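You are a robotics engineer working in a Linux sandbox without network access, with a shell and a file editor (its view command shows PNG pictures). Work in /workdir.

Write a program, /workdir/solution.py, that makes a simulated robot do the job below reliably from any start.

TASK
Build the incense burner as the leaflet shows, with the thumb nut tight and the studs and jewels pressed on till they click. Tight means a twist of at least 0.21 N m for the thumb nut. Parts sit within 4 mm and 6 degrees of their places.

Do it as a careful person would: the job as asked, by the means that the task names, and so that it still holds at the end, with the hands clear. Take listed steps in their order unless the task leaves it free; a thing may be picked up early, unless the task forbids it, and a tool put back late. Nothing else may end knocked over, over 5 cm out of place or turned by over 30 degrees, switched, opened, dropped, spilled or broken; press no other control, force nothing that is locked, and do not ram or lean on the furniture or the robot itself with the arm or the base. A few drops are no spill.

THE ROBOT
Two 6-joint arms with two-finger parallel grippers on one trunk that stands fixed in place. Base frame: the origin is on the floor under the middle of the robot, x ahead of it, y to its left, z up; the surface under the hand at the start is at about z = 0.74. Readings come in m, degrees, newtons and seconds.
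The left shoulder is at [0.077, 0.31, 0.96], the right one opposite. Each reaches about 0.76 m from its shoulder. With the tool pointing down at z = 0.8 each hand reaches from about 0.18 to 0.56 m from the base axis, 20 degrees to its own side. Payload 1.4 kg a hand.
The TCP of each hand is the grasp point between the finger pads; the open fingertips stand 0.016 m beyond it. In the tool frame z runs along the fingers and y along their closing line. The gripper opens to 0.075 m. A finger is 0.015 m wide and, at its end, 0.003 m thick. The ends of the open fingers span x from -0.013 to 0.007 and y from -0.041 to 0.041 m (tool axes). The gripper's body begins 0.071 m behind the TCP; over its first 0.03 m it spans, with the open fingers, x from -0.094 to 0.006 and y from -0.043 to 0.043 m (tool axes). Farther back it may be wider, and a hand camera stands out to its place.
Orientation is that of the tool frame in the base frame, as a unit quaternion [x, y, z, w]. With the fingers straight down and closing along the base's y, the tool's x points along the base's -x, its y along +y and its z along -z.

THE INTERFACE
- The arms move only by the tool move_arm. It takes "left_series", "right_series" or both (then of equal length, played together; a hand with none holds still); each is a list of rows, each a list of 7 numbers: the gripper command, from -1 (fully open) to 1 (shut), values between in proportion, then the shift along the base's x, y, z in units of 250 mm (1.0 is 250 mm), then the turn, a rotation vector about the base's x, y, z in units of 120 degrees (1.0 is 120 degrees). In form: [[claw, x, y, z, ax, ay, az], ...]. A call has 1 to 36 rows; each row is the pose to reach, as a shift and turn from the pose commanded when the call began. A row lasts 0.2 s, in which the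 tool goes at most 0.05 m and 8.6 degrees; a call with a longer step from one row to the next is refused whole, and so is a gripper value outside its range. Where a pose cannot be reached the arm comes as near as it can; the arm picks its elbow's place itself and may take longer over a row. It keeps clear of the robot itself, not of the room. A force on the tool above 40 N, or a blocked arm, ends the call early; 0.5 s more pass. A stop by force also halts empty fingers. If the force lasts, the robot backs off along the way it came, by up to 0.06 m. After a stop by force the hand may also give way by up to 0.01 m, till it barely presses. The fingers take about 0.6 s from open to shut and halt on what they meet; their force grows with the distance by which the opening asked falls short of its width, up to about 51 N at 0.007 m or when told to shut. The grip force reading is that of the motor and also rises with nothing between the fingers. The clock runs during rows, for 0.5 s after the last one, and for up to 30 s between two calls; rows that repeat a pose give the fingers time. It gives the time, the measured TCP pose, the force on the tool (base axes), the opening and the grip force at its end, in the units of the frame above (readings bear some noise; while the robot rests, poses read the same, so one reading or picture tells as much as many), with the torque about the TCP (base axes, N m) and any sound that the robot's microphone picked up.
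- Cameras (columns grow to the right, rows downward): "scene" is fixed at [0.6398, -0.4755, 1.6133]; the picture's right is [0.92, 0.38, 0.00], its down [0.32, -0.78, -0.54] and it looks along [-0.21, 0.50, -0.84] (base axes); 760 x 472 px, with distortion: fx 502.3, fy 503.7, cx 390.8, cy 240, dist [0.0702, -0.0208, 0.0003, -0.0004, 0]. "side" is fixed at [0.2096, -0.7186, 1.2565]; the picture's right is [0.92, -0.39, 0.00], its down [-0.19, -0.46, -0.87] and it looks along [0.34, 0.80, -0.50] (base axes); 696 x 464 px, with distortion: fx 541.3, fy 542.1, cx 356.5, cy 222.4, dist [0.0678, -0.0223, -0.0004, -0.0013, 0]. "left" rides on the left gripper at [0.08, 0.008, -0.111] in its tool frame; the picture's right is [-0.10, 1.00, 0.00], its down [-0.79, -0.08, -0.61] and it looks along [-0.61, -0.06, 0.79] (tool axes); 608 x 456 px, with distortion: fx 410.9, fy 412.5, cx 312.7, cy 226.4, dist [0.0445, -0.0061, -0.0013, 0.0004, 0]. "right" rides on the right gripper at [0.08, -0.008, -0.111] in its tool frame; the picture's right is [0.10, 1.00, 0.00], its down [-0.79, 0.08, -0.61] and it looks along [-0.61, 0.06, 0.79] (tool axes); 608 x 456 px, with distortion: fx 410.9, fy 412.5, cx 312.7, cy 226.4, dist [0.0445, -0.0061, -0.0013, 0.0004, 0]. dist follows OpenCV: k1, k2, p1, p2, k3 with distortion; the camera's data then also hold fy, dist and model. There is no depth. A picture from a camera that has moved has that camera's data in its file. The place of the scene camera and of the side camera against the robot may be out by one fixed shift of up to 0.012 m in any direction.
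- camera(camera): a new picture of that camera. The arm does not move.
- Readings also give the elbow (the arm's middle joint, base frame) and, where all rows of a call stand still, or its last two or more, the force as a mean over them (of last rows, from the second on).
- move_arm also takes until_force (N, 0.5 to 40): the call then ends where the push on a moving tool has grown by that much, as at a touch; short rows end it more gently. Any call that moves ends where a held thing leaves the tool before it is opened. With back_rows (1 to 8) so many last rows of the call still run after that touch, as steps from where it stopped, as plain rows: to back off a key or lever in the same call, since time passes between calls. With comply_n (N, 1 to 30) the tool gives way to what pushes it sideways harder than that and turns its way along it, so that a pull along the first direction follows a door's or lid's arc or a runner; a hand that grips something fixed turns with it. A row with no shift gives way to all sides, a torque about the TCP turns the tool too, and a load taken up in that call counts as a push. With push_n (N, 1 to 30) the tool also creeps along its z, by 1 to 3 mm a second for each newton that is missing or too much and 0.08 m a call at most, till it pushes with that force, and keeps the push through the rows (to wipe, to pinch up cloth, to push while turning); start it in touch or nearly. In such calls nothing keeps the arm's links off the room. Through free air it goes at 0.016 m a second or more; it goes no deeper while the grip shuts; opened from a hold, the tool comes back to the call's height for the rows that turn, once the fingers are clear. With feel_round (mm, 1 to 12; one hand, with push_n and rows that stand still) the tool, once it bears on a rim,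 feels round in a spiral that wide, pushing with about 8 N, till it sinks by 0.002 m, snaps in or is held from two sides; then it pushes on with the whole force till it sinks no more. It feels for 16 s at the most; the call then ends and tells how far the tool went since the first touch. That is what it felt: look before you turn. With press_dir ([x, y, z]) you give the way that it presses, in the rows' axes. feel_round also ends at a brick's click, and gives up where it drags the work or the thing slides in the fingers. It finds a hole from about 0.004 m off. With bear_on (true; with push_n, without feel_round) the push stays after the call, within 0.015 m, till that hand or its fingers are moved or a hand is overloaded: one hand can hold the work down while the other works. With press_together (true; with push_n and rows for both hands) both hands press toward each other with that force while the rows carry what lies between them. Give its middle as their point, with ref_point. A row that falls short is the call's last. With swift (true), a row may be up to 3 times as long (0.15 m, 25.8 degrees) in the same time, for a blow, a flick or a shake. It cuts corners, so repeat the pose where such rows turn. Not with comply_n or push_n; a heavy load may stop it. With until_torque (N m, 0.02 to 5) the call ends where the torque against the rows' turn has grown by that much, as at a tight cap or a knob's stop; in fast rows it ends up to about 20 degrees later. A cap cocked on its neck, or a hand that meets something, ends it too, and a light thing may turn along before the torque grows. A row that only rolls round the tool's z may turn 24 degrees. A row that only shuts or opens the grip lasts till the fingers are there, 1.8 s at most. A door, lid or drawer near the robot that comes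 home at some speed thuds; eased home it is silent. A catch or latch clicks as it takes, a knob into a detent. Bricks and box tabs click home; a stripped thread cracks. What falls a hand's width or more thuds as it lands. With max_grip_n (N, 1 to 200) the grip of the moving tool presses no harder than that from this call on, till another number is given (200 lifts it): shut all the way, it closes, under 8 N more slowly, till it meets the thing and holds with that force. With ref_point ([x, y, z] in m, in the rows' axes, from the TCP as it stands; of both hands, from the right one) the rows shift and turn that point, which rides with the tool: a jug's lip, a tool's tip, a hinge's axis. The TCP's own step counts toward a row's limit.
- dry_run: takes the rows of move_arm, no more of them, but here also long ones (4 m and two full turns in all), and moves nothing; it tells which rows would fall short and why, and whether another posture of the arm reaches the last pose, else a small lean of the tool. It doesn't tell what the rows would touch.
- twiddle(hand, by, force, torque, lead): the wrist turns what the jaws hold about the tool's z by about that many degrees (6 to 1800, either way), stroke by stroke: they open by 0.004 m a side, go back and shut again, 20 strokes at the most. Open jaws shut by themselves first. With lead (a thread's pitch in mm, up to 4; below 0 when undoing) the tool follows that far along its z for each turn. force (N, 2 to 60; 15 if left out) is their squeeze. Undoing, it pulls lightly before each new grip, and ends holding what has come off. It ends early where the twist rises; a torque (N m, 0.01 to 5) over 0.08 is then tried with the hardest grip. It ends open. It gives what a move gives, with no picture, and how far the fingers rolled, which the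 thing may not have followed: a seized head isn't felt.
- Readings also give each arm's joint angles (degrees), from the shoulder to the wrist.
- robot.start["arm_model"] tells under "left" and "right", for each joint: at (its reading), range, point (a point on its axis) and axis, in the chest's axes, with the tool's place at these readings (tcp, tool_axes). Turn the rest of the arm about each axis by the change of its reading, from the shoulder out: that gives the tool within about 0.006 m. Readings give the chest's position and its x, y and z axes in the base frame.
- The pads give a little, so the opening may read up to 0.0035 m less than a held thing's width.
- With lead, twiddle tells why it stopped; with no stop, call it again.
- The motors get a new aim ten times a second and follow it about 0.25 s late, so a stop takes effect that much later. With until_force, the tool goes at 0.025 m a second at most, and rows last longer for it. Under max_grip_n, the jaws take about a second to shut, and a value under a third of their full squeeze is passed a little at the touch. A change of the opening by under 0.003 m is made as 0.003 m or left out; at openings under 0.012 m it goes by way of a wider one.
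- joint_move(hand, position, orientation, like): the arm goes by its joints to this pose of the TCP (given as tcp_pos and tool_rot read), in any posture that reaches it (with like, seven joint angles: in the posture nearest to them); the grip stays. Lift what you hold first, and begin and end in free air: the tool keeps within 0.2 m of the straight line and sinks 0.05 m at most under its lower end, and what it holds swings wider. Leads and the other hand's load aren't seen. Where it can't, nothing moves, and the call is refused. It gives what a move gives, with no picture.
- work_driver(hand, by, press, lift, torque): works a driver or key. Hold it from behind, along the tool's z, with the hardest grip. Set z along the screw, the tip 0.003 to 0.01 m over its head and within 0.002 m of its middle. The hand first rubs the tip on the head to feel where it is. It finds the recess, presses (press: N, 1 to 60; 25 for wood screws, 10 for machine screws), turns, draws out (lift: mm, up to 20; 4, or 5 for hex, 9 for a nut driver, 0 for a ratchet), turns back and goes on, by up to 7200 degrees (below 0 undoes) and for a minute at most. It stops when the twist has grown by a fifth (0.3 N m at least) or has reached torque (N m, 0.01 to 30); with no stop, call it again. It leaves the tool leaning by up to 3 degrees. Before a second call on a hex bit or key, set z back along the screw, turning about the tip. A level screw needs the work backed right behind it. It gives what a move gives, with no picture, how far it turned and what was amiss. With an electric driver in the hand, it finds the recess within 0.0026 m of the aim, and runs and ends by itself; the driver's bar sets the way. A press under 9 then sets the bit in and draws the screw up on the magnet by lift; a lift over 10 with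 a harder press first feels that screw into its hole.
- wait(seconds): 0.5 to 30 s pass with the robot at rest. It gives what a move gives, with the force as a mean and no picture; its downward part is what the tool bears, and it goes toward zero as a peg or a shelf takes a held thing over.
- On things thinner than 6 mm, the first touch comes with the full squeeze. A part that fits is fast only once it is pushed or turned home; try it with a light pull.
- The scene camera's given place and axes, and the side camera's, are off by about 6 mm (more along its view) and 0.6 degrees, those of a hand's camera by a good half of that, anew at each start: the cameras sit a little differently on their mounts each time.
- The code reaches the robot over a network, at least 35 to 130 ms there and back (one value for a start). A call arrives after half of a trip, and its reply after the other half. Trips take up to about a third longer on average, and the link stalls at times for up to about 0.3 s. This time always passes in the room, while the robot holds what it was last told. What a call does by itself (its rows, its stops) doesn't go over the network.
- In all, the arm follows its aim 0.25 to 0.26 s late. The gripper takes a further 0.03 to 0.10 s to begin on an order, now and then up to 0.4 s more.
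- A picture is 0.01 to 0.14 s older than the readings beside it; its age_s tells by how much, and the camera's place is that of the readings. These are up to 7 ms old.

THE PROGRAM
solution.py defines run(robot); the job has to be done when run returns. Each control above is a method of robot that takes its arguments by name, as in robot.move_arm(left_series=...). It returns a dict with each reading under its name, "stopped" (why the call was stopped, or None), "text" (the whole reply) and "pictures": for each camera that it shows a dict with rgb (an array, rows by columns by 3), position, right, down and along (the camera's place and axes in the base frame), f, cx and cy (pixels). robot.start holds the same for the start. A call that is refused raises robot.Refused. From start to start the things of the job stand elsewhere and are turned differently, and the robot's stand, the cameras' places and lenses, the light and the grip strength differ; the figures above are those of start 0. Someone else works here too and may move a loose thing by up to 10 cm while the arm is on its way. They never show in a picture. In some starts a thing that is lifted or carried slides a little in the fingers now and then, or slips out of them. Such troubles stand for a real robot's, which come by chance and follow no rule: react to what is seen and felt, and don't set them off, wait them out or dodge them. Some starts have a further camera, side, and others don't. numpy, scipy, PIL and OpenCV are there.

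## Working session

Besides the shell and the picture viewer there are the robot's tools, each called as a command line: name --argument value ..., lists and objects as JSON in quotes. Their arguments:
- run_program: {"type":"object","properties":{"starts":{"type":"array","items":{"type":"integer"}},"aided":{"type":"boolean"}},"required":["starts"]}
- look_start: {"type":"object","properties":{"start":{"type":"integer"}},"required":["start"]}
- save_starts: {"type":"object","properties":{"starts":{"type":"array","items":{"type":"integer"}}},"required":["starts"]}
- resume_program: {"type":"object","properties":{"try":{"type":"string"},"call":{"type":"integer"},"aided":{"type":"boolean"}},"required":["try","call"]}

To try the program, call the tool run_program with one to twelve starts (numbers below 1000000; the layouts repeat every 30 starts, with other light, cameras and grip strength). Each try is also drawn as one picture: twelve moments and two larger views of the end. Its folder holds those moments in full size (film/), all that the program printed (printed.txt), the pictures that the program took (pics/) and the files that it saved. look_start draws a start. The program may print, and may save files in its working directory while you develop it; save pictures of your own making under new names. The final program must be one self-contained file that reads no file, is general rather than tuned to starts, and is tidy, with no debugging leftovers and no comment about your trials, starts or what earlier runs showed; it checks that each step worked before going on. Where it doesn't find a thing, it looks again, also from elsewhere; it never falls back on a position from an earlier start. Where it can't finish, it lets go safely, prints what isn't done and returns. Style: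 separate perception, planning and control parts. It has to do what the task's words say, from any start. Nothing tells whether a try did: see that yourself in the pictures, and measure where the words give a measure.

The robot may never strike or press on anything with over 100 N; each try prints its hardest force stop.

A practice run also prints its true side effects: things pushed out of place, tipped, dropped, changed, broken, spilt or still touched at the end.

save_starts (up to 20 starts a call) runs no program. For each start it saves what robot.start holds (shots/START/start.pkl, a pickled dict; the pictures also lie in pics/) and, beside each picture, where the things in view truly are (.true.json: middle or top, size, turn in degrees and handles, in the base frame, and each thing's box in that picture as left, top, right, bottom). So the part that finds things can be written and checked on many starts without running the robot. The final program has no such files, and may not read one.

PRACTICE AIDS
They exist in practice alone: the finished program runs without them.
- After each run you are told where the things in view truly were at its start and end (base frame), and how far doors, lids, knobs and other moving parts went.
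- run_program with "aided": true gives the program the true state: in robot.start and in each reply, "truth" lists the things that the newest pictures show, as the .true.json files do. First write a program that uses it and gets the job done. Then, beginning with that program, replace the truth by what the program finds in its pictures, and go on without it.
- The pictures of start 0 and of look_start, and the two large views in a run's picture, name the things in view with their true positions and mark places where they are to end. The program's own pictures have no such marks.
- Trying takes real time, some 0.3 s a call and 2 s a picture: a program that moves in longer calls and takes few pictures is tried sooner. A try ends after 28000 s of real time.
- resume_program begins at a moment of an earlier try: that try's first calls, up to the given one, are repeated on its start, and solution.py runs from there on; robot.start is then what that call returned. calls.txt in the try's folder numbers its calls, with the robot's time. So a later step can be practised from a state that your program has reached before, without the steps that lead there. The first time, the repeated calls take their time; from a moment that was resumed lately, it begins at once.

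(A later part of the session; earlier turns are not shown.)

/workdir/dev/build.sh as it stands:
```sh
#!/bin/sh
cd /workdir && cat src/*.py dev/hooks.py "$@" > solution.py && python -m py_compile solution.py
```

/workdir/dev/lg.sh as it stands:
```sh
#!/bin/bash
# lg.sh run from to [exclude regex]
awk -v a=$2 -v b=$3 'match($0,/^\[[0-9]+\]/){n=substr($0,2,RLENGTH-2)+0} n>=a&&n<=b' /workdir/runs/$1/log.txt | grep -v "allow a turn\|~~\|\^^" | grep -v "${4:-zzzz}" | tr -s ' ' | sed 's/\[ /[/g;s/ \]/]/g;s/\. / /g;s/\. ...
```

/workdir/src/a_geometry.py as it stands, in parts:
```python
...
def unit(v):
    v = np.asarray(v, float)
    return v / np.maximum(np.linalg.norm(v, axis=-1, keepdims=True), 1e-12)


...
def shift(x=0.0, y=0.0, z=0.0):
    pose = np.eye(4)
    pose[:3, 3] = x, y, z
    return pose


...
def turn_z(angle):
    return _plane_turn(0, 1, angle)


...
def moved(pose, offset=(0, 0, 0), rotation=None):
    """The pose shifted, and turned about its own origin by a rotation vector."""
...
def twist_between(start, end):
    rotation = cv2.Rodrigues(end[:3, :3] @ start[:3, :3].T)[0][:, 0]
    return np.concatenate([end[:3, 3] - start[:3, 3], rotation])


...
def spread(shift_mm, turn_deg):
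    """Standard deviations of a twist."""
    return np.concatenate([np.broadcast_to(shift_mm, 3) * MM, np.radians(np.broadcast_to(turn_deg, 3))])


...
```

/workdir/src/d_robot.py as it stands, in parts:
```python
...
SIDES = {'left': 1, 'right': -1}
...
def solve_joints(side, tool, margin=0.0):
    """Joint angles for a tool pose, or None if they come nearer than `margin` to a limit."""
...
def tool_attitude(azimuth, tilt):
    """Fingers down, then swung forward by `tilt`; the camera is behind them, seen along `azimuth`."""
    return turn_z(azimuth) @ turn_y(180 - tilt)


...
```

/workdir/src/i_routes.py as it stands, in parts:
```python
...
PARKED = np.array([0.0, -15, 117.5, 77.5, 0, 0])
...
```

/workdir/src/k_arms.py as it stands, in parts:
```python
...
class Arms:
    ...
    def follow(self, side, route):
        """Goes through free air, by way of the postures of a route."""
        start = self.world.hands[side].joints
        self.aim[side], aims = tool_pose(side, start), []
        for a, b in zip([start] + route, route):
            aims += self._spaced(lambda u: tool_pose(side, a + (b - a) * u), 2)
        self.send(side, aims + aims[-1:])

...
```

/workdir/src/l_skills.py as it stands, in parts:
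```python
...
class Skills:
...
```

```bash
cd /workdir; cat dev/hooks.py dev/x7.py; cat dev/xlib.py | head -50
```

```text
# ---------------------------------------------------------------- dev hooks
import pickle,time,sys,traceback,io
np.set_printoptions(precision=1,suppress=True,linewidth=220)
_LOG=open('log.txt','w',buffering=1)
_S=dict(call=0,pic=0,moves=[])
def log(*a): print('[%d]'%_S['call'],*a,file=_LOG)
def say(*a): log('##',*a)
class _Robot:
    def __init__(s,r): s._r=r;s.start=r.start;s.Refused=r.Refused
    def __getattr__(s,n):
        f=getattr(s._r,n)
        def g(**k):
            r=f(**k);_S['call']+=1
            if n!='camera':
                extra=[l for l in r['text'].split('\n') if l and 'allow' not in l and not l.startswith(('t:','left_','right_','chest','stops so'))]
                if extra or r['stopped']: log('   TEXT',n,r['stopped'],extra)
            if 't' in r: _S['t']=r['t']
            if 'truth' in r: _S['truth']=r['truth']
            return r
        return g
def _wrap(cls,name):
    def deco(f):
        old=getattr(cls,name);setattr(cls,name,lambda s,*a,**k:f(old,s,*a,**k))
    return deco
def mmdeg(t): return np.r_[t[:3]/MM,np.degrees(t[3:])]
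@_wrap(Arms,'send')
def _(old,s,side,aims,*a,**k):
    a0,r0=s.aim[side],s.read[side]
    try: old(s,side,aims,*a,**k)
    finally: _S['moves'].append((side,a0,r0,aims[-1],s.read[side],len(aims),sys._getframe(2).f_code.co_name,s.reply[side+'_force']))
@_wrap(Arms,'nudge')
def _(old,s,side,pose,*a,**k):
    e0=mmdeg(twist_between(pose,s.world.hands[side].pose));old(s,side,pose,*a,**k)
    log('      nudge',side[0],e0[:3],'->',mmdeg(twist_between(pose,s.world.hands[side].pose)),'F',s.reply[side+'_force'])
@_wrap(Setback,'__init__')
def _(old,s,*a): old(s,*a);say('SETBACK',*a)
def _trace(cls,name,pre=None,post=None):
    @_wrap(cls,name)
    def _(old,s,*a,**k):
        if pre: pre(s,*a,**k)
        r=old(s,*a,**k)
        if post: post(s,*a,**k)
        return r
def _at(tag): return lambda s,*a:log('   ',tag,s.thing.name,'AT',mmdeg(s.seat.error(s.thing))-[0,0,s.seat.gate/MM*(tag not in('home',)),0,0,0],'F',s.arms.reply[s.side+'_force'])
for _n in ('look','hover','sink','rub','bears_on_gate'): _trace(Fitting,_n,None,_at(_n))
def _tilt(g): return round(math.degrees(math.atan2(-g.tool[:3,0]@g.away,-g.tool[:3,2]@g.away)))
_trace(Fitting,'run',lambda s:say('fit',s.thing.name,s.side,'cost %.1f'%s.setting.cost,'tilt',_tilt(s.load.grasp),s.world.hands[s.side].joints_for(s.setting.tool).round()))
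_trace(Fitting,'run',None,lambda s:say('DONE',s.thing.name,mmdeg(s.seat.error(s.thing)),'cpu %.0f'%time.process_time()))
_trace(Job,'move',lambda s,o,w:o and say('move',w,o.side,'cost %.1f'%o.cost,'tilt',_tilt(o.grasp),(o.thing.middle/MM).round(),'to',(o.seat.pose[:3,3]/MM).round(),'passes' if o.passes else ''))
_trace(Job,'advance',lambda s,step,seats:checkpoint((s,),step.name))
_trace(Job,'tighten',lambda s,seat:checkpoint((s,),'screw'))
_trace(Job,'square_up',lambda s,seat:checkpoint((s,),'square'))
_trace(Arms,'turn',None,lambda s,side,ax,ang,**k: log('      turn %.0f'%ang,'torque',s.reply[side+'_wrist_torque'][2],'F',s.reply[side+'_force'],'roll %.0f'%s.world.hands[side].joints[5]))
_trace(Twisting,'look',None,lambda s:log('   foot',(s.world.foot.pose[:2,3]/MM).round(),'%.1f cap %.1f'%(heading(s.world.foot.pose[:3,0]),wrap(heading(s.world.named('capital')[0].local[:3,0]),90)),s.thing.name,mmdeg(s.seat.error(s.thing))))
_trace(Tightening,'run',lambda s:say('tighten',s.side),lambda s:say('TIGHT',mmdeg(s.seat.error(s.thing))))
_trace(Squaring,'run',lambda s:say('square',s.side,'%.1f'%s.askew),lambda s:say('SQUARED %.1f'%s.askew))
_trace(Skills,'pass_over',lambda s,side,m:say('pass cost %.1f'%m.cost,(m.giving[:3,3]/MM).round()))
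_trace(Skills,'search',lambda s,n:say('search',n))
_trace(Skills,'survey',None,lambda s:say('survey',[(t.name,round(float(t.evidence))) for t in s.world.things if t.evidence<8],s.world.missing()))
_trace(Arms,'bear',None,lambda s,side,f,*a:log('     lean',f,'F',s.reply[side+'_force']))
@_wrap(Arms,'set_gap')
def _(old,s,side,gap,**k):
    old(s,side,gap,**k);log('     gap',side[0],'%.1f -> %.1f'%(gap/MM,s.world.hands[side].gap/MM),s.reply[side+'_grasp_force'])
@_wrap(Arms,'picture')
def _(old,s,*a,**k):
    p=old(s,*a,**k);p.call=_S['call'];return p
def overlay(p,fit,name):
    pix=fit.outline.pixels;c=(pix.min(0)+pix.max(0))/2;r=max((pix.max(0)-pix.min(0)).max()/2+12,45)
    sc=160/r;M=np.array([[sc,0,160-c[0]*sc],[0,sc,160-c[1]*sc]])
    im=cv2.warpAffine((255*(np.clip(p.rgb[...,::-1],0,255)/255.)**.7).astype(np.uint8),M,(320,320),flags=cv2.INTER_CUBIC)
    for u,ok in zip(pix*sc+M[:,2],(np.abs(fit.misses)<1)&(fit.weights>.4)): cv2.circle(im,(int(u[0]*16),int(u[1]*16)),10,(0,255,0) if ok else (0,0,255),-1,cv2.LINE_AA,4)
    if p.name in SIDES: im=im[::-1,::-1].copy()
    cv2.putText(im,'%d %s %s %.2f s%.1f'%(p.call,p.name[0],name,fit.support,fit.surprise),(2,12),0,.45,(0,255,255),1)
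    os.makedirs('ov',exist_ok=True);cv2.imwrite('ov/%04d_%s.jpg'%(p.call,name),im)
@_wrap(World,'fit')
def _(old,s,p,t,*a,**k):
    fit=old(s,p,t,*a,**k)
    if fit is None: log('    fit',p.name,t.name,None)
    else:
        pose=t.shape.alike(s.cameras[p.name].pose@fit.pose,t.pose)
        log('    fit',p.name,t.name,'n%d sup %.2f surprise %.1f'%(fit.count,fit.support,fit.surprise),mmdeg(twist_between(t.pose,pose)));overlay(p,fit,t.name)
        if not a and fit.support>.4:
            C=inverse(s.cameras[p.name].pose);_S.setdefault('fits',[]).append((p.call,p.name,t.name,fit.pose,fit.support,p.mount,p.finger_gap,C@t.pose,isinstance(t.parent,Hand),[(o.name,C@o.pose) for o in s.things if o is not t and norm(o.middle-t.middle)<.2]))
    return fit
class _P(pickle.Pickler):
    def persistent_id(s,o):
        if isinstance(o,Shape): return ('shape',o.name)
        if isinstance(o,_Robot): return ('robot',0)
        if isinstance(o,type) and globals().get(o.__name__) is o: return ('class',o.__name__)
def checkpoint(obj,tag):
    os.makedirs('cp',exist_ok=True)
    with open('cp/%04d_%s_t%.1f.pkl'%(_S['call'],tag,_S.get('t',0)),'wb') as f: _P(f).dump((obj,_S['call']))
def restore(path,robot=None):
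    class U(pickle.Unpickler):
        def persistent_load(s,i): return SHAPES[i[1]] if i[0]=='shape' else robot if i[0]=='robot' else globals()[i[1]]
    obj,_S['call']=U(open(path,'rb')).load();return obj
def run(robot):
    try: experiment(_Robot(robot))
    except Exception: log("## CRASH",*[l.strip()[:90] for l in traceback.format_exc().splitlines() if not any(x in l for x in ("old","lambda",", in _","~~","^^"))][-5:]);print("crashed")
    log('cpu %.0f'%time.process_time());pickle.dump(_S['moves'],open('moves.pkl','wb'));pickle.dump(_S.get('fits'),open('fits.pkl','wb'))
Job.MOVES_PER_CHORE=6
def experiment(robot):
    if robot.start['t']>1: job=resume(robot)[0]
    else: job=Job(robot);job.skills.survey()
    while True:
        try: job.build();say('ALL DONE');break
        except Setback as e:
            if LEAFLET[0].name in('stud','jewel') and LEAFLET[0].name in str(e).split(':')[0]: say('SKIP');del LEAFLET[0]
            else: say('GAVE UP');break
    job.withdraw();checkpoint((job,),'end')
Skills.foot_astray=False
def resume(robot):
    import glob
    for d in sorted(glob.glob('/workdir/runs/*/cp'),reverse=True):
        for f in glob.glob(d+'/*.pkl'):
            if abs(float(f[:-4].split('_t')[-1] if '_t' in os.path.basename(f) else -9)-robot.start['t'])<3:
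                try: o=restore(f,robot)
                except Exception: continue
                A=o[0].skills.arms
                if all(norm(A.read[h][:3,3]-robot.start[h+'_tcp_pos'])<.004 for h in SIDES):
                    log('resumed',f);A._book(robot.start);return o
    raise Exception('no checkpoint at %s'%robot.start['t'])
def go_on(robot,last=99,first=0):
    LEAFLET[:]=LEAFLET[first:last]
    if robot.start['t']>1:
        job=resume(robot)[0];A=job.skills.arms
        if not hasattr(A,'push'): A.push={s:np.zeros(3) for s in SIDES};A.commanded=dict(A.aim);job.nut_tight=True
    else:
        job=Job(robot);job.skills.survey()
    job.build();return job
```

```bash
cd /workdir; N=75 W=150 dev/lg.sh 026_start102 228 275 "nudge\|fit right [a-r]\|fit right wash"
```

```text
[228] ## fit stud right cost 0.3 tilt 23 [41 38 101 16 9 -14]
[231] fit right stud n123 sup 0.79 surprise 1.1 [0 0.4 -0.2 -0.4 0.3 -0]
[231] look stud AT [-0.7 1 16.8 0.4 0 -0] F [-0.1, -0.8, -0.1]
[237] hover stud AT [0.2 4.7 4.9 -0.1 0.2 -0] F [0.1, -1.5, 0.1]
[238] sink stud AT [-2.1 7.4 -1.5 0.4 0.6 -0] F [-0.5, -0.7, 2.1]
[239] fit right stud n123 sup 0.78 surprise 0.9 [-0.2 0 0.1 -0.1 0.2 0]
[239] look stud AT [-3 6.8 -0.9 0.2 0.5 0] F [-0.5, -0.7, 2.1]
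[239] bears_on_gate stud AT [-2 6.3 -0 0.2 0.5 -0] F [-0.5, -0.7, 2.1]
[240] sink stud AT [0.5 2.9 5.2 -0.5 -0.2 -0] F [-0.6, 0.7, -0.2]
[242] hover stud AT [0.9 -0.4 5 0.1 -0 -0] F [0.5, 0.8, -0.3]
[243] fit right stud n121 sup 0.79 surprise 0.6 [-0.1 0.1 -0 -0 0.2 -0]
[243] look stud AT [1.9 -0 4.3 0 -0.2 0] F [0.5, 0.8, -0.3]
[250] hover stud AT [0.2 -0.5 2.8 -0.1 -0.1 0] F [-0.1, -1.2, -0.3]
[251] sink stud AT [-1 -0 -2.3 0.2 -0 0] F [-0.8, -1.8, 4.2]
[253] rub stud AT [-0.4 0.8 -2.3 0.1 -0 0] F [-0.1, 1.3, 3.2]
[254] sink stud AT [-0.5 1 -3.8 0.2 0.2 0] F [-3.4, -2.6, 6.0]
[255] fit right stud n108 sup 0.69 surprise 1.1 [0.1 0.1 0 -0.1 0.3 0]
[255] fit right stud n103 sup 0.76 surprise 0.9 [0.1 0 -0.5 -5.3 3.7 0]
[255] look stud AT [-1.4 0.8 -2.6 0 0.2 0] F [-3.4, -2.6, 6.0]
[255] bears_on_gate stud AT [1.7 -0.8 -0.1 0 0.2 0] F [-3.4, -2.6, 6.0]
[256] sink stud AT [2.9 -0.6 1.5 -0.1 -0 -0] F [0.4, 1.0, 0.2]
[258] hover stud AT [0.6 -0.2 6.4 -0.1 0.1 0] F [0.0, 0.2, -0.3]
[259] fit right stud n125 sup 0.63 surprise 1.2 [0.1 0.2 -0.1 -0.2 0.3 0]
[259] fit right stud n119 sup 0.77 surprise 1.2 [0.8 1.5 -1.6 -4.3 3.2 0]
[259] look stud AT [-1.3 1.8 3.7 -3.2 -4.4 -0] F [0.0, 0.2, -0.3]
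[264] hover stud AT [-0.5 -0 4.5 0.4 0.5 0] F [-1.1, -0.2, -0.2]
[265] sink stud AT [-2.4 2.3 0.6 0.8 0.7 0] F [-1.6, -0.8, 0.8]
[267] rub stud AT [-4.5 4.4 1 0.9 1.2 -0] F [0.9, 1.0, 0.5]
[268] sink stud AT [-4.5 4.5 -0 0.9 1.2 -0] F [-2.6, -1.1, 9.1]
[269] fit right stud n120 sup 0.79 surprise 1.0 [0.3 0.7 -0.3 -0.6 0 -0]
[269] look stud AT [-5.9 4.5 0.6 0.9 0.8 -0] F [-2.6, -1.1, 9.1]
[269] bears_on_gate stud AT [-6.7 5 0 0.9 0.8 0] F [-2.6, -1.1, 9.1]
[270] sink stud AT [-4.2 1.8 2 0.3 0.3 -0] F [1.9, 0.3, -0.2]
[271] hover stud AT [0.8 -0.8 4.5 -0.3 -0.4 0] F [0.4, 0.9, -0.6]
[272] fit right stud n119 sup 0.80 surprise 0.5 [0.1 0.2 -0 -0 -0.1 0]
[272] look stud AT [0.3 -1.8 3.6 -0.2 -0.5 -0] F [0.4, 0.9, -0.6]
```

```bash
cd /workdir; cat src/h_world.py
```

```text
def behind_balls(eye, points, balls):
    """Which points are hidden from the eye by any of the balls."""
    sight, centres = points - eye, balls[:, :3] - eye
    length = np.linalg.norm(sight, axis=1, keepdims=True)
    along = (sight / length) @ centres.T
    return (((centres ** 2).sum(1) - along ** 2 < balls[:, 3] ** 2) & (along > 0) & (along < length)).any(1)


def sliding(shift_mm, turn_deg):
    """Covariance of a thing that may slide and turn on a level support."""
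    return np.diag(spread([shift_mm, shift_mm, 0], [0, 0, turn_deg]) ** 2)


class World:
    """The arms, the cameras, the things and the table, as far as the pictures have shown them."""

    CELL = 0.01
    MODEL_ERROR = np.diag(spread(0.25, 0.15) ** 2)
    JOINT_PLAY = np.diag(np.radians([0.05, 0.03, 0.03, 0.08, 0.15, 0.15]) ** 2)
    JOINT_DRIFT = np.eye(6) * math.radians(0.12) ** 2
    LEAST_MERIT = 0.45

    def __init__(self):
        self.belief = Belief()
        self.hands = {side: Hand(side) for side in SIDES}
        for hand in self.hands.values():
            self.belief.add(hand.parent, np.diag(spread([8, 8, 3.5], 0.6) ** 2))
            self.belief.add(hand, np.diag(np.radians([0.3, 0.5, 0.5, 2.9, 1.7, 2.5]) ** 2))
        self.cameras, self.candidates, self.things = {}, [], []
        self.foot, self.fallen = None, set()
        axes = [np.arange(low, high, self.CELL) for low, high in WORK_AREA.T]
        self.cells = np.stack(np.meshgrid(*axes, [TABLE_Z], indexing='ij'), -1)[:, :, 0]
        self.seen_bare = np.zeros(self.cells.shape[:2], int)

    def read_arm(self, side, joints, gap):
        hand = self.hands[side]
        travel = np.abs(joints - hand.joints).max()
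        hand.gap = gap
        hand.read(joints)
        self.belief.loosen(hand, min(1.0, travel / 0.3) * self.JOINT_PLAY + min(1.0, travel / 40) * self.JOINT_DRIFT)
        self.belief.loosen(hand.parent, min(1.0, travel / 40) * np.diag(spread(0.6, 0) ** 2))

    def touched(self, side):
        """Allows for what a touch on the work does to the arm's joints, the foot and the square parts on it."""
        self.belief.loosen(self.hands[side], 6 * self.JOINT_PLAY + self.JOINT_DRIFT)
        for thing in self.landmarks():
            self.belief.loosen(thing, sliding(0.7 if thing is self.foot else 0.25, 0.7))

    def add_camera(self, picture, mount=None):
        if mount is None:
            frame, sigmas = Frame(None, picture.nominal), spread(8, 0.6)
        else:
            frame, sigmas = Frame(self.hands[picture.name], mount), spread(0.15, 0.03)
        self.cameras[picture.name] = self.belief.add(frame, np.diag(sigmas ** 2))

    def named(self, name):
        return [thing for thing in self.things if thing.name == name]

    def is_loose(self, thing):
        return thing.parent is None and thing is not self.foot

    def riders(self, frame):
        return [thing for thing in self.things if thing.rides_on(frame)]

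    def landmarks(self):
        """The foot, and those parts on it that show how it stands."""
        return [thing for thing in self.riders(self.foot) if thing.shape.period]

    def missing(self):
        return [name for name, count in COUNTS.items() if len(self.named(name)) < count]

    def _other_arms(self, picture):
        return np.concatenate([hand.balls() for side, hand in self.hands.items() if side != picture.name])

    def _outline_source(self, picture, shape, others):
        """A function from a pose in the camera's frame to those edges of the shape that are in sight."""
        camera, balls = self.cameras[picture.name].pose, self._other_arms(picture) + [0, 0, 0, 1.2 * MM]
        eye = camera[:3, 3]

        def outline_at(pose):
            model = shape.outline(inverse(pose)[:3, 3])
            points = apply(camera @ pose, model[0])
            seen = picture.shows(apply(pose, model[0])) & ~behind_balls(eye, points, balls)
            lifted = points + unit(eye - points) * 1.5 * MM
            for other in others:
                near = seen & behind_balls(eye, eye + 2 * (points - eye), np.append(other.middle, other.shape.size)[None])
                if near.any():
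                    to_other = inverse(other.pose)
                    seen[near] = ~other.shape.hides(apply(to_other, eye), apply(to_other, lifted[near]))
            return [column[seen] for column in model]
        return outline_at

    def fit(self, picture, thing, slack=0.0):
        """Fits a thing's outline near its expected pose; `slack` is a covariance that widens the search."""
        self.belief.loosen(thing, slack)
        expected, covariance = self.belief.expect(thing, self.cameras[picture.name])
        self.belief.loosen(thing, -slack)
        if picture.shows(apply(expected, thing.shape.cloud)).sum() < 4:
            return None
        others = [other for other in self.things if other is not thing]
        return fit_outline(picture, self._outline_source(picture, thing.shape, others), expected,
                           covariance + self.MODEL_ERROR)

    def accept(self, picture, thing, fit):
        soften = np.linalg.inv(np.eye(6) + fit.information @ self.MODEL_ERROR / 4)
        pose = thing.shape.alike(fit.pose, inverse(self.cameras[picture.name].pose) @ thing.pose)
        self.belief.observe(thing, self.cameras[picture.name], pose, soften @ fit.information, soften @ fit.pull)

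    def _upset(self, thing):
        """How a thing might have been displaced by chance: slid in the fingers, or pushed on its support."""
        if isinstance(thing.parent, Hand):
            return self.slack(thing, spread([3, 0.3, 3], [2, 8, 2]))
        return lying_spread(thing.shape, thing.pose, 5, 6) if thing.parent is None else None

    def track(self, picture, thing):
        """Updates a thing from a picture; tells whether it was seen about where it should be."""
        fit, upset = self.fit(picture, thing), self._upset(thing)
        merit = fit.merit if fit else 0.0
        if merit < 0.7 and upset is not None:
            wider = self.fit(picture, thing, upset)
            if wider and wider.merit > max(merit, self.LEAST_MERIT - 0.05) + 0.07 + 3 / wider.count:
                fit, merit = wider, wider.merit
                self.belief.loosen(thing, upset)
        if merit > self.LEAST_MERIT:
            self.accept(picture, thing, fit)
        return merit > self.LEAST_MERIT

    def track_foot(self, picture):
        return any([self.track(picture, thing) for thing in self.landmarks()])

    def rests_at(self, thing, base, plane):
        """Takes in that a thing's origin lies in the xy plane of a pose on another thing."""
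        self.belief.observe(thing, base, plane, np.pad(np.outer(plane[:3, 2], plane[:3, 2]), (0, 3)) / (0.2 * MM) ** 2)

    def table_view(self, picture):
        camera = self.cameras[picture.name].pose
        blocked = np.zeros((picture.height, picture.width), np.uint8)
        for *centre, radius in carried(inverse(camera), self._other_arms(picture)):
            if centre[2] > 0.6 * norm(centre):
                pixel = picture.project(np.array(centre))
                cv2.circle(blocked, (int(pixel[0]), int(pixel[1])), int(picture.focal[0] * radius / centre[2] + 3), 1, -1)
        return TableView(picture, camera, blocked > 0)

    def _examine(self, picture, view, shape, rest, ray):
        """Fits a proposal's outline; gives its score and the fit."""
        camera = self.cameras[picture.name]
        loosely_turned = shape.size < 0.02 and abs(rest[2, 2]) < 0.98
        best = 0.0, None
        for turn in (0, 90, 180, 270) if loosely_turned else (0,):
            turned = turn_z(turn) @ rest
            trial = Thing(shape, moved(turned, view.places(shape, turned, ray)))
            self.belief.add(trial, lying_spread(shape, turned, 100, 22 if loosely_turned else 7))
            pose, covariance = self.belief.expect(trial, camera)
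            self.belief.remove(trial)
            information = np.linalg.inv(covariance + self.MODEL_ERROR)
            information[:3, :3] += (np.eye(3) - np.outer(ray, ray)) / (shape.radius / 9 + 1 * MM) ** 2
            others = [other for other in self.things if norm(other.middle - trial.middle) > 0.8 * other.shape.size + 0.01]
            fit = fit_outline(picture, self._outline_source(picture, shape, others), pose, np.linalg.inv(information), 2)
            if fit is not None:
                score = fit.merit * math.sqrt(view.colour_score(shape, view.camera @ fit.pose))
                best = max(best, (score, fit), key=lambda entry: entry[0])
        return best

    def _enter(self, picture, shape, score, fit):
        """Books a recognised part, as a known one if one lies there."""
        camera = self.cameras[picture.name]
        pose, look = camera.pose @ fit.pose, picture.focal[0] * shape.radius / norm(fit.pose[:3, 3])
        for thing in self.candidates:
            if thing.shape is shape and self.is_loose(thing):
                expected, covariance = self.belief.expect(thing, camera)
                away = twist_between(expected, shape.alike(fit.pose, expected))
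                if norm(away[:3]) < 3 * math.sqrt(np.trace(covariance[:3, :3])) + shape.radius + 5 * MM:
                    break
        else:
            thing = self.belief.add(Thing(shape, pose), lying_spread(shape, pose, 50, 20))
            self.candidates.append(thing)
            away, covariance = np.zeros(6), 0
        agrees = away @ np.linalg.solve(covariance + np.diag(spread(1.5, 2) ** 2), away) < 25
        if not thing.evidence or (not agrees and look > 0.7 * thing.closest_look):
            self.lay(thing, pose, 50, 20)
            agrees = True
        if agrees:
            self.accept(picture, thing, fit)
        thing.evidence += score ** 3 * min(look, 25)
        thing.closest_look = max(thing.closest_look, look)

    def lay(self, thing, pose, shift_mm, turn_deg):
        """Takes a thing to lie on the table, in the resting pose that is nearest to `pose`."""
        shape, tilt = thing.shape, angle_between(pose[:3, 2], UP)
        tilt = min(USUAL_TILTS.get(shape.name, (0,)) + FALLEN_TILTS.get(shape.name, ()), key=lambda t: abs(t - tilt))
        rest = resting(shape, tilt, heading(pose[:3, 0] if tilt in (0, 180) else pose[:3, 2]))
        rest = shape.alike(moved(rest, apply(pose, shape.centre) * [1, 1, 0]), pose)
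        self.belief.reset(thing, None, rest, lying_spread(shape, rest, shift_mm, turn_deg))

    def seize(self, thing, hand, tool):
        """Takes a thing to be held: the pads centre it and square it up. `tool` is the grasp in its frame."""
        self.belief.attach(thing, hand)
        pad = shift(*PAD)
        squared = np.array([0, 1, 0, 1, 0, 1])
        error = twist_between(pad, thing.local @ tool @ pad) * squared
        pose = pad @ inverse(twisted(pad, error)) @ thing.local
        self.belief.loosen(thing, self.slack(thing, spread([0.4, 5, 0.4], [6, 1.2, 6])))
        to_pad = lever(PAD - thing.local[:3, 3])
        self.belief.observe(thing, hand, pose, to_pad.T @ np.diag(squared / spread(0.2, 1) ** 2) @ to_pad)

    @staticmethod
    def slack(thing, sigmas):
        """Covariance of a held thing that may shift and turn about the pads."""
        from_pad = lever(thing.local[:3, 3] - PAD)
        return from_pad @ np.diag(sigmas ** 2) @ from_pad.T

    def _choose_things(self):
        """Keeps the best-attested candidates that neither overlap nor exceed the kit's counts."""
        self.things = []
        for thing in sorted(self.candidates, key=lambda t: (self.is_loose(t), -t.evidence)):
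            overlaps = self.is_loose(thing) and any(
                other.parent is None and norm((other.middle - thing.middle)[:2])
                < 0.7 * (min(other.shape.high[:2]) + min(thing.shape.high[:2])) for other in self.things)
            if not overlaps and len(self.named(thing.name)) < COUNTS[thing.name]:
                self.things.append(thing)

    def forget(self, thing):
        self.candidates.remove(thing)
        self.belief.remove(thing)
        self._choose_things()

    def drop_vanished(self, view):
        """Forgets loose things in whose place the picture shows bare table."""
        for thing in list(filter(self.is_loose, self.candidates)):
            _, covariance = self.belief.expect(thing, self.cameras[view.picture.name])
            certain = np.trace(covariance[:3, :3]) < (0.7 * thing.shape.radius) ** 2
            if certain and view.bare((apply(thing.pose, thing.shape.cloud) * 3 + thing.middle) / 4).mean() > 0.9:
                self.forget(thing)

    def detect(self, picture):
        """Finds the parts that lie on the table; a kind that has fallen may lie any way up."""
        view, camera = self.table_view(picture), self.cameras[picture.name]
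        unexplained = view.open.copy()
        for thing in self.things:
            if not self.is_loose(thing) and apply(inverse(view.camera), thing.middle)[2] > thing.shape.size:
                view.cover(thing.shape, thing.pose)
        proposals = [(shape, rest, ray) for name, shape in SHAPES.items()
                     for tilt in USUAL_TILTS.get(name, (0,)) + (FALLEN_TILTS.get(name, ()) if name in self.fallen else ())
                     for rest, ray in view.proposals(shape, tilt, COUNTS[name] + 2)
                     if sum(not self.is_loose(t) for t in self.named(name)) < COUNTS[name]]
        while proposals:
            poses = [moved(rest, view.places(shape, rest, ray)) for shape, rest, ray in proposals]
            colours = np.array([view.colour_score(p[0], pose) for p, pose in zip(proposals, poses)])
            first = np.argmax((colours > 0.35) * (colours + 4 * np.array([p[0].radius for p in proposals])))
            if colours[first] <= 0.35:
                break
            shape, _, ray = proposals[first]
            cone = 0.7 * shape.radius / norm(poses[first][:3, 3] - view.camera[:3, 3])
            rivals = [i for i, p in enumerate(proposals) if norm(p[2] - ray) < cone and colours[i] > 0.72 * colours[first]]
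            (score, fit), shape = max(((self._examine(picture, view, *proposals[i]), proposals[i][0]) for i in rivals),
                                      key=lambda entry: entry[0][0])
            proposals = [p for i, p in enumerate(proposals) if i not in rivals and colours[i] > 0.2]
            if score > 0.45:
                view.cover(shape, view.camera @ fit.pose)
                self._enter(picture, shape, score, fit)
                self._choose_things()
                view.camera = camera.pose
        view.open = unexplained
        self.drop_vanished(view)

    def find_foot(self, picture):
        """Looks round its last place for the foot, which may bear parts by now; tells whether it was found."""
        foot, view, last = self.foot, self.table_view(picture), self.foot.pose
        found = []
        for rest, ray in view.proposals(foot.shape, 0, 3):
            foot.local = foot.shape.alike(moved(rest, view.places(foot.shape, rest, ray)), last)
            fit = self.fit(picture, foot, sliding(10, 7)) if norm((foot.pose - last)[:3, 3]) < 0.2 else None
            if fit and fit.merit > 0.55 and fit.count > 100 and view.colour_score(foot.shape, view.camera @ fit.pose) > 0.3:
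                found.append((fit, foot.pose))
        foot.local = last
        if found:
            fit, pose = max(found, key=lambda entry: entry[0].merit)
            self.lay(foot, pose, 12, 7)
            self.accept(picture, foot, fit)
        return bool(found)

    def map_table(self, picture):
        self.seen_bare += self.table_view(picture).bare(self.cells)
```

```bash
cd /workdir; cat dev/v.py; python dev/v.py 3 026s102:239,243,255,259,269,272
```

```text
# usage: v.py cols run:item,item ...   item = CALL (raw picture, rotated upright) | CALL_name (overlay) 
import sys,glob,os,cv2,numpy as np
def raw(run,n):
    d=f'/workdir/runs/{run}';f=glob.glob(f'{d}/raw/{n:04d}_*.jpg')
    if not f:
        calls=[int(l.split()[0]) for l in open(d+'/calls.txt') if 'camera' in l]
        fs=[f for f in sorted(glob.glob(d+'/pics/*.png')) if not os.path.basename(f).startswith('000')];f=[fs[calls.index(n)-len(calls)]]
    im=cv2.imread(f[0]);im=(255*(im/255.)**.75).astype(np.uint8)
    if 'left' in f[0] or 'right' in f[0]: im=im[::-1,::-1].copy()
    s=float(os.environ.get('H',320))/im.shape[0];im=cv2.resize(im,None,fx=s,fy=s,interpolation=cv2.INTER_AREA)
    cv2.putText(im,f'{run} {n}',(3,14),0,.5,(0,255,255),1);return im
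ims=[]
for a in sys.argv[2:]:
    run,items=a.split(':');run=os.path.basename(glob.glob(f'/workdir/runs/{run.replace("s","_start")}')[0])
    for it in items.split(','):
        if '_' in it:
            n,name=it.split('_');ims+=[cv2.imread(f) for f in sorted(glob.glob(f'/workdir/runs/{run}/ov/{int(n):04d}_{name}*.jpg'))[:1]]
        else:
            try: ims.append(raw(run,int(it)))
            except Exception as e: print('no',it)
cols=int(sys.argv[1]);h=max(i.shape[0] for i in ims)
rows=[np.hstack([cv2.copyMakeBorder(i,0,h-i.shape[0],0,0,0) for i in ims[k:k+cols]]) for k in range(0,len(ims),cols)];w=max(r.shape[1] for r in rows)
cv2.imwrite('/workdir/dev/v.png',np.vstack([cv2.copyMakeBorder(r,0,0,0,w-r.shape[1],0) for r in rows]))
```

View /workdir/dev/v.png

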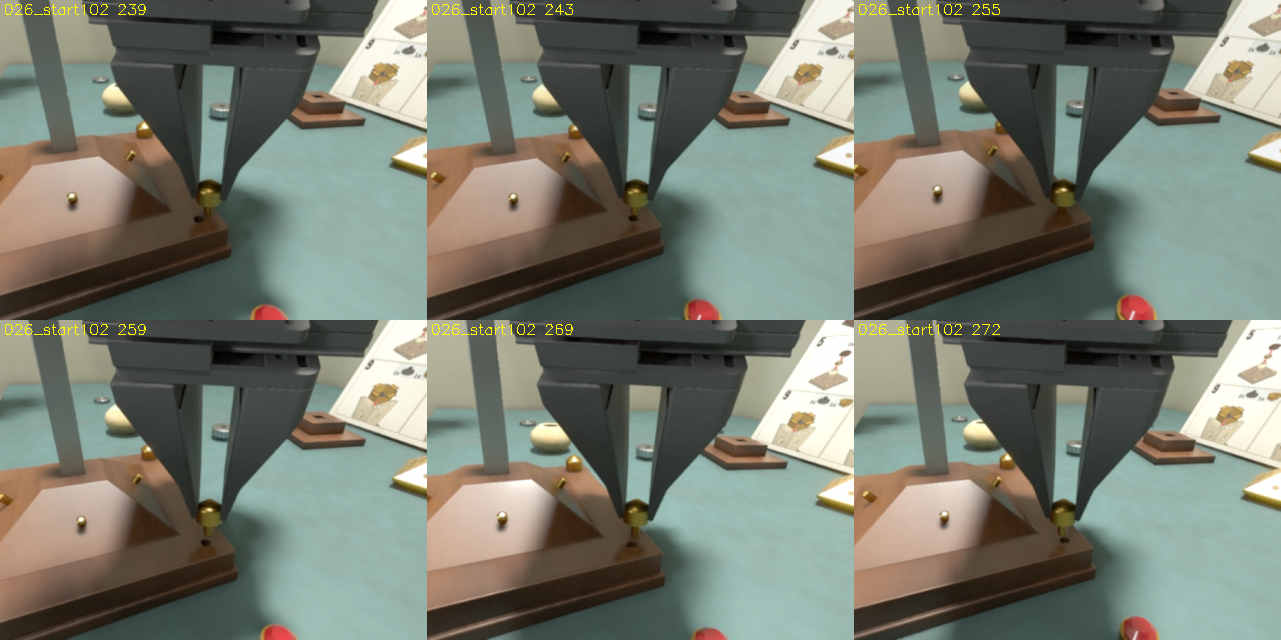

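```bash
cd /workdir; for s in 100 101 102 103 104 105; do echo "== $s"; grep 'lean\|snap\|## fit \(stud\|jewel\)\|DONE \(stud\|jewel\)\|look \(stud\|jewel\)\|## fit band' runs/026_start$s/log.txt | awk '/fit band/{exit} {print}' | python3 -c "
import sys,re
prev=None;out=[]
for l in sys.stdin:
    n=[float(x) for x in re.findall(r'-?\d+\.?\d*',l)]
    if 'fit' in l: out.append('\n%d %s:'%(n[0],l.split()[3]))
    elif 'look' in l: out.append('h%.1f/%.1f'%(n[3],(n[1]**2+n[2]**2)**.5))
    elif 'lean' in l: out.append('F%.0f>%.0f'%(sum(x*x for x in n[1:4])**.5,sum(x*x for x in n[4:7])**.5))
    elif 'snap' in l: out.append('SNAP')
print(' '.join(out))
"; done; N=40 W=150 dev/lg.sh 026_start105 192 211 "nudge\|fit left [a-eg-r]"
```

```text
== 100

88 stud: h13.6/4.0 h-0.6/11.5 h5.3/1.5 h-4.5/2.1 
108 stud: 
135 stud: 
230 jewel: h13.7/4.4 h-2.5/9.0 h7.5/0.7 h-2.2/1.6
== 101

122 stud: h14.8/1.2 h-1.3/3.1 h5.2/1.3 h-4.4/1.0 SNAP F14>14 F0>5 h-9.4/0.3 
171 stud: h18.2/1.8 h-0.3/9.0 h4.6/2.0 h-4.5/1.9 SNAP F14>15 F0>6 h-8.9/1.3 
228 stud: h14.4/0.9 h-0.9/9.8 h2.4/1.4 h-0.3/10.2 h4.4/1.7 h-4.2/0.6 SNAP F14>17 F0>5 h-8.8/0.5 
296 stud: h17.8/3.9 h-0.3/5.9 h4.0/3.2 h-3.1/0.9 SNAP F14>15 F0>4 h-9.7/0.5 
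335 jewel: h18.8/0.3 h1.3/6.8 h5.9/2.7 h-3.2/0.5 F14>11 F21>16 
354 jewel: 
355 jewel: 
358 jewel:
== 102

118 stud: h13.6/3.5 h-0.8/5.8 h5.2/1.5 h-4.1/1.2 F14>17 SNAP F21>21 F0>2 h-8.9/0.9 
173 stud: h19.2/2.3 h-1.5/7.5 h5.6/1.7 h-4.7/1.2 SNAP F14>16 F0>2 h-12.0/4.6 
228 stud: h16.8/1.2 h-0.9/7.4 h4.3/1.9 h-2.6/1.6 h3.7/2.2 h0.6/7.4 h3.6/1.8 h0.1/5.4 h4.2/1.2 h-2.8/0.6 h5.3/3.9 h2.1/3.9 h2.2/3.0 h0.2/1.9 h4.6/0.9 h-2.6/0.9 h4.8/2.3 h2.0/8.7 
346 stud: h16.2/1.1 h-0.1/4.3 h4.8/2.4 h-2.7/1.8 h3.6/6.7 h-0.6/6.9 h4.4/2.2 h-3.1/1.2 F14>12 F21>18 SNAP
== 103

69 stud: h16.5/3.6 h-1.3/5.4 h5.5/0.9 h-4.2/0.9 
93 stud: 
94 stud:
== 104

59 jewel: h18.2/2.2 h0.0/8.7 h5.5/2.2 h-3.7/0.2 F14>12 F21>20 SNAP F27>24 F0>6 h-4.6/0.1 
99 jewel: h17.0/3.2 h1.3/5.5 h5.3/1.2 h-4.9/2.1 F14>13 SNAP F21>20 F0>3 h-6.0/1.9 
133 jewel: h18.5/1.8 h-0.5/1.2 h5.6/0.7 h-3.2/0.4 F14>16 SNAP F21>24 F0>3 h-4.4/0.9 
170 jewel: h12.8/6.7 h-0.0/2.9 h5.0/1.3 h-3.9/0.8 F14>12 F21>19 SNAP F27>23 F0>2 h-3.3/0.8
== 105

119 stud: h18.6/3.4 h-1.0/3.8 h4.8/0.9 h-3.5/0.9 F14>17 SNAP F21>20 F0>0 h-9.9/0.5 
180 stud: h16.8/1.9 h-3.8/5.1 h6.2/1.8 h-5.3/1.6 F14>15 F21>23 SNAP F27>29 
203 stud: 
229 stud: 
229 stud: 
229 stud: 
229 stud:
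[193] hover stud AT [-0 -0.3 2.1 -0.2 -0.1 0] F [-0.9, 0.9, -0.2]
[194] sink stud AT [-0.4 0.8 -1.6 0.1 -0 -0] F [-0.5, 0.9, 1.8]
[196] rub stud AT [-0.9 0.7 -3 0.1 -0 -0] F [0.1, -1.0, 2.7]
[197] sink stud AT [-0.1 1 -4.2 0.2 0 0] F [-0.5, 0.6, 6.2]
[198] fit left foot n186 sup 0.70 surprise 0.4 [-0.4 -0.5 -0.5 -0 0.1 0.1]
[198] fit left stud n89 sup 0.59 surprise 1.4 [0.3 0 -0.1 0.1 0.3 -0]
[198] fit left stud n80 sup 0.70 surprise 1.2 [0.7 -0.8 -1.5 1.5 3.8 -0]
[198] look stud AT [-1.1 1.2 -5.3 -1.2 -3.7 -0] F [-0.5, 0.6, 6.2]
[199] lean [-0 0 -14] F [-0.7, 0.2, 14.8]
[200] lean [-0 0 -21] F [0.1, 0.3, 23.2]
[201] TEXT move_arm None ['heard: snap']
[201] lean [-0.1 0 -27] F [-1.8, -0.7, 28.5]
[202] TEXT move_arm stopped in row 1 (left hand): the force on the tool passed its limit at 40 N (the readings are from after the stop); the commanded
[202] ## SETBACK the left arm was stopped (stopped in row 1 (left hand): the force on the tool passed its limit at 40 N (the readings are from after t
[203] ## fit stud left cost 0.8 tilt 13 [-44 54 71 46 5 -28]
[205] fit left foot None
[205] fit left foot n141 sup 0.09 surprise 3.1 [12.4 -2.1 1.1 -0.3 -0.5 9.9]
[206] fit scene foot n69 sup 0.25 surprise 1.3 [-1.7 1.5 0.1 0 0 0.4]
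[206] fit scene foot n75 sup 0.28 surprise 1.7 [-0 -3.6 -0.1 0 -0 9.2]
[206] fit scene foot n330 sup 0.25 surprise 2.4 [-10 -2 -0.1 -0 0 -15]
[206] fit scene foot n207 sup 0.29 surprise 3.7 [-32 -20.4 -0.1 0 -0 1.6]
[206] ## SETBACK the foot is not where it was
[208] TEXT move_arm None ['heard: pop, thud, thud']
[209] fit left foot n206 sup 0.16 surprise 0.7 [4.7 1 0.5 -0 -0.1 -3.6]
[211] fit side foot n487 sup 0.74 surprise 0.9 [10 9.5 -0.1 -0 -0.2 2]
[211] ## move foot right cost 0.7 tilt 15 [267 -37 822] to [340 40 740] 
```

```bash
cd /workdir; grep '^\[202\].*TEXT' runs/026_start105/log.txt | cut -c200-900; sed -n '199,204p' runs/026_start105/calls.txt | cut -c1-700; ls runs/026_start105; python3 -c "
import pickle,numpy as np
np.set_printoptions(precision=1,suppress=True,linewidth=200)
m=pickle.load(open('runs/026_start105/moves.pkl','rb'))
i=[k for k,x in enumerate(m) if x[7][2]>28][0]
for x in m[i-3:i+3]: print(x[0],x[6],x[5],x[3][:3,3]*1e3,x[4][:3,3]*1e3,x[7])
"
```

```text
 1 (left hand): the force on the tool passed its limit at 40 N (the readings are from after the stop); the commanded pose is now the measured one']
199 285.1 s move_arm
200 287.1 s move_arm
201 289.1 s move_arm
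202 289.8 s move_arm
203 291.1 s move_arm
204 293.9 s move_arm
calls.txt
cp
film
film.png
fits.pkl
log.txt
moves.pkl
ov
pics
printed.txt
solution.py
left glide 5 [276.2 -26.1 770.3] [277.3 -27.4 782.6] [-0.5, 0.6, 6.2]
left bear 7 [276.2 -26.1 773.3] [276.5 -26.8 776.9] [-0.7, 0.2, 14.8]
left bear 7 [276.2 -26.1 773.3] [277.  -25.8 776.5] [0.1, 0.3, 23.2]
left bear 7 [276.2 -26.1 773.3] [276.2 -23.3 774. ] [-1.8, -0.7, 28.5]
left bear 7 [276.2 -26.1 773.3] [276.4 -27.3 778.8] [1.4, -2.6, 1.0]
left glide 4 [276.9 -27.  804.5] [271. -19. 790.] [1.4, -0.3, -4.9]
```

```bash
cd /workdir; N=40 W=150 dev/lg.sh 026_start104 186 198 "nudge\|fit left [a-eg-i]"; python dev/v.py 3 026s104:183,190,195,198,217,238
```

```text
[186] hover jewel AT [0.1 -0.1 2.5 0.1 -0 -0] F [1.5, -0.7, -0.8]
[187] sink jewel AT [-0.2 -0.4 -5 0.1 -0.2 -0] F [-0.5, 0.3, 0.8]
[188] sink jewel AT [-3.2 -3.3 -8.5 -0.5 0.4 -0] F [-3.9, 4.2, 7.8]
[189] fit left foot n162 sup 0.79 surprise 4.2 [2.1 -5.4 -0.6 0.1 0.1 -0.5]
[189] fit left jewel n159 sup 0.56 surprise 1.2 [0 0.2 0.2 0.2 -0.1 0]
[189] fit left jewel n178 sup 0.68 surprise 0.9 [-0.2 0.5 0.9 4.3 -2.9 2.2]
[189] look jewel AT [0.6 -0.6 -3.9 -4.5 -3.9 -0] F [-3.9, 4.2, 7.8]
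[190] lean [-0.1 -3.9 -13.5] F [1.6, 2.1, 12.0]
[191] lean [-0.1 -5.8 -20.2] F [1.2, 4.2, 18.4]
[192] TEXT move_arm None ['heard: snap']
[192] lean [-0.2 -7.4 -26] F [3.0, 5.5, 22.5]
[193] TEXT move_arm None ['heard: pop']
[193] lean [0 0 0] F [0.3, -0.2, 1.7]
[194] fit left foot n165 sup 0.79 surprise 0.8 [0.1 0 0.6 0.1 -0 0]
[194] fit left jewel n159 sup 0.70 surprise 0.3 [-0.2 0 0.1 -0.1 0.2 -0.1]
[194] fit left jewel n162 sup 0.70 surprise 0.2 [-0.3 0 0.2 -0 0.3 -0.2]
[194] look jewel AT [0.8 -0.1 -3.3 -4.2 -3.6 0] F [0.3, -0.2, 1.7]
[196] gap l 23.8 -> 24.2 0.0
[198] fit left foot n185 sup 0.79 surprise 0.6 [0.7 0.9 -0.1 0 -0.1 0.2]
[198] fit left jewel n232 sup 0.63 surprise 4.3 [0.2 1.3 0.6 -0.2 -0.5 0.4]
[198] ## DONE jewel [0.4 -0.1 0.7 -0.4 0.3 -0] cpu 41
[198] ## move band left cost 1.2 tilt -20 [414 269 745] to [342 99 784] 
no 183
no 190
no 195
no 217
```

View /workdir/dev/v.png

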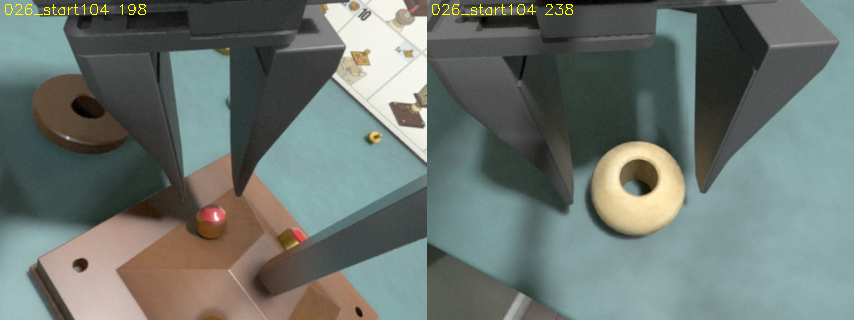

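```bash
cd /workdir
cat > dev/x8.py <<'E'
def experiment(robot):
    sk=Skills(robot);A=sk.arms;rng=np.random.default_rng(1);out=[]
    for side in SIDES: A.follow(side,[PARKED])
    n=0
    while n<420:
        side=['left','right'][n%2];sg=SIDES[side]
        p=shift(rng.uniform(.33,.42),sg*rng.uniform(-.12,.25),rng.uniform(.68,.95))@tool_attitude(-sg*rng.uniform(-20,90),rng.uniform(-15,60))@turn_z(rng.uniform(-100,100))
        d=unit(np.array([-1,rng.uniform(-.3,.3),rng.uniform(-.5,.1)]))
        q=moved(p,d*.2)
        if any(solve_joints(side,moved(p,d*u),2) is None for u in (0,.05,.1,.15)): continue
        n+=1
        rows=[[0.6]+(twist_between(A.commanded[side],x)/spread(250,120)).tolist() for x in (shift(.42,sg*.2,1.0)@tool_attitude(-sg*20,30),p,q)]
        try: t=robot._r.dry_run(**{side+'_series':rows})['text']
        except robot.Refused as e: t='REF '+str(e)
        out.append((side,p,q,t))
    pickle.dump(out,open('dry.pkl','wb'))
E
dev/build.sh dev/xlib.py dev/x8.py
```

```text
(no output)
```

run_program --starts '[100]'

```text
start 100: the program ran to its end; ended at 27 s after 422 calls; force stops 0; side effects: none; picture: runs/027_start100/film.png
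truly, at the start (base frame, m): burner foot middle [0.5, -0.082, 0.822], turned -90.0 degrees; brass band middle [0.34, -0.023, 0.745], turned 128.0 degrees; turned bead middle [0.554, 0.081, 0.756], turned -21.0 degrees; brass band middle [0.633, -0.125, 0.745], turned 76.0 degrees; flared neck middle [0.566, 0.341, 0.752], turned -92.0 degrees; square capital middle [0.681, 0.286, 0.753], turned -156.0 degrees; thick washer middle [0.681, 0.077, 0.743], turned -121.0 degrees; burner body middle [0.622, -0.218, 0.79], turned 12.0 degrees; brass liner middle [0.764, -0.397, 0.758], turned -96.0 degrees; iron grate middle [0.581, -0.501, 0.75], turned -115.0 degrees; pierced lid middle [0.485, -0.285, 0.766], turned 152.0 degrees; thumb nut middle [0.461, 0.079, 0.747], turned -160.0 degrees; brass corner stud middle [0.275, -0.325, 0.749], turned -153.0 degrees; red jewel middle [0.34, -0.128, 0.746], turned -131.0 degrees; brass corner stud middle [0.341, -0.203, 0.749], turned 68.0 degrees; red jewel middle [0.621, 0.018, 0.746], turned -170.0 degrees
truly, at the end (base frame, m): burner foot middle [0.5, -0.082, 0.822], turned -90.0 degrees; brass band middle [0.34, -0.023, 0.745], turned 128.0 degrees; turned bead middle [0.554, 0.081, 0.756], turned -21.0 degrees; brass band middle [0.633, -0.125, 0.745], turned 76.0 degrees; flared neck middle [0.566, 0.341, 0.752], turned -92.0 degrees; square capital middle [0.681, 0.286, 0.753], turned -156.0 degrees; thick washer middle [0.681, 0.077, 0.743], turned -121.0 degrees; burner body middle [0.622, -0.218, 0.79], turned 12.0 degrees; brass liner middle [0.764, -0.397, 0.758], turned -96.0 degrees; iron grate middle [0.581, -0.501, 0.75], turned -115.0 degrees; pierced lid middle [0.485, -0.285, 0.766], turned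 152.0 degrees; thumb nut middle [0.461, 0.079, 0.747], turned -160.0 degrees; brass corner stud middle [0.275, -0.325, 0.749], turned -153.0 degrees; red jewel middle [0.34, -0.128, 0.746], turned -131.0 degrees; brass corner stud middle [0.341, -0.203, 0.749], turned 68.0 degrees; red jewel middle [0.621, 0.018, 0.746], turned -170.0 degrees
```

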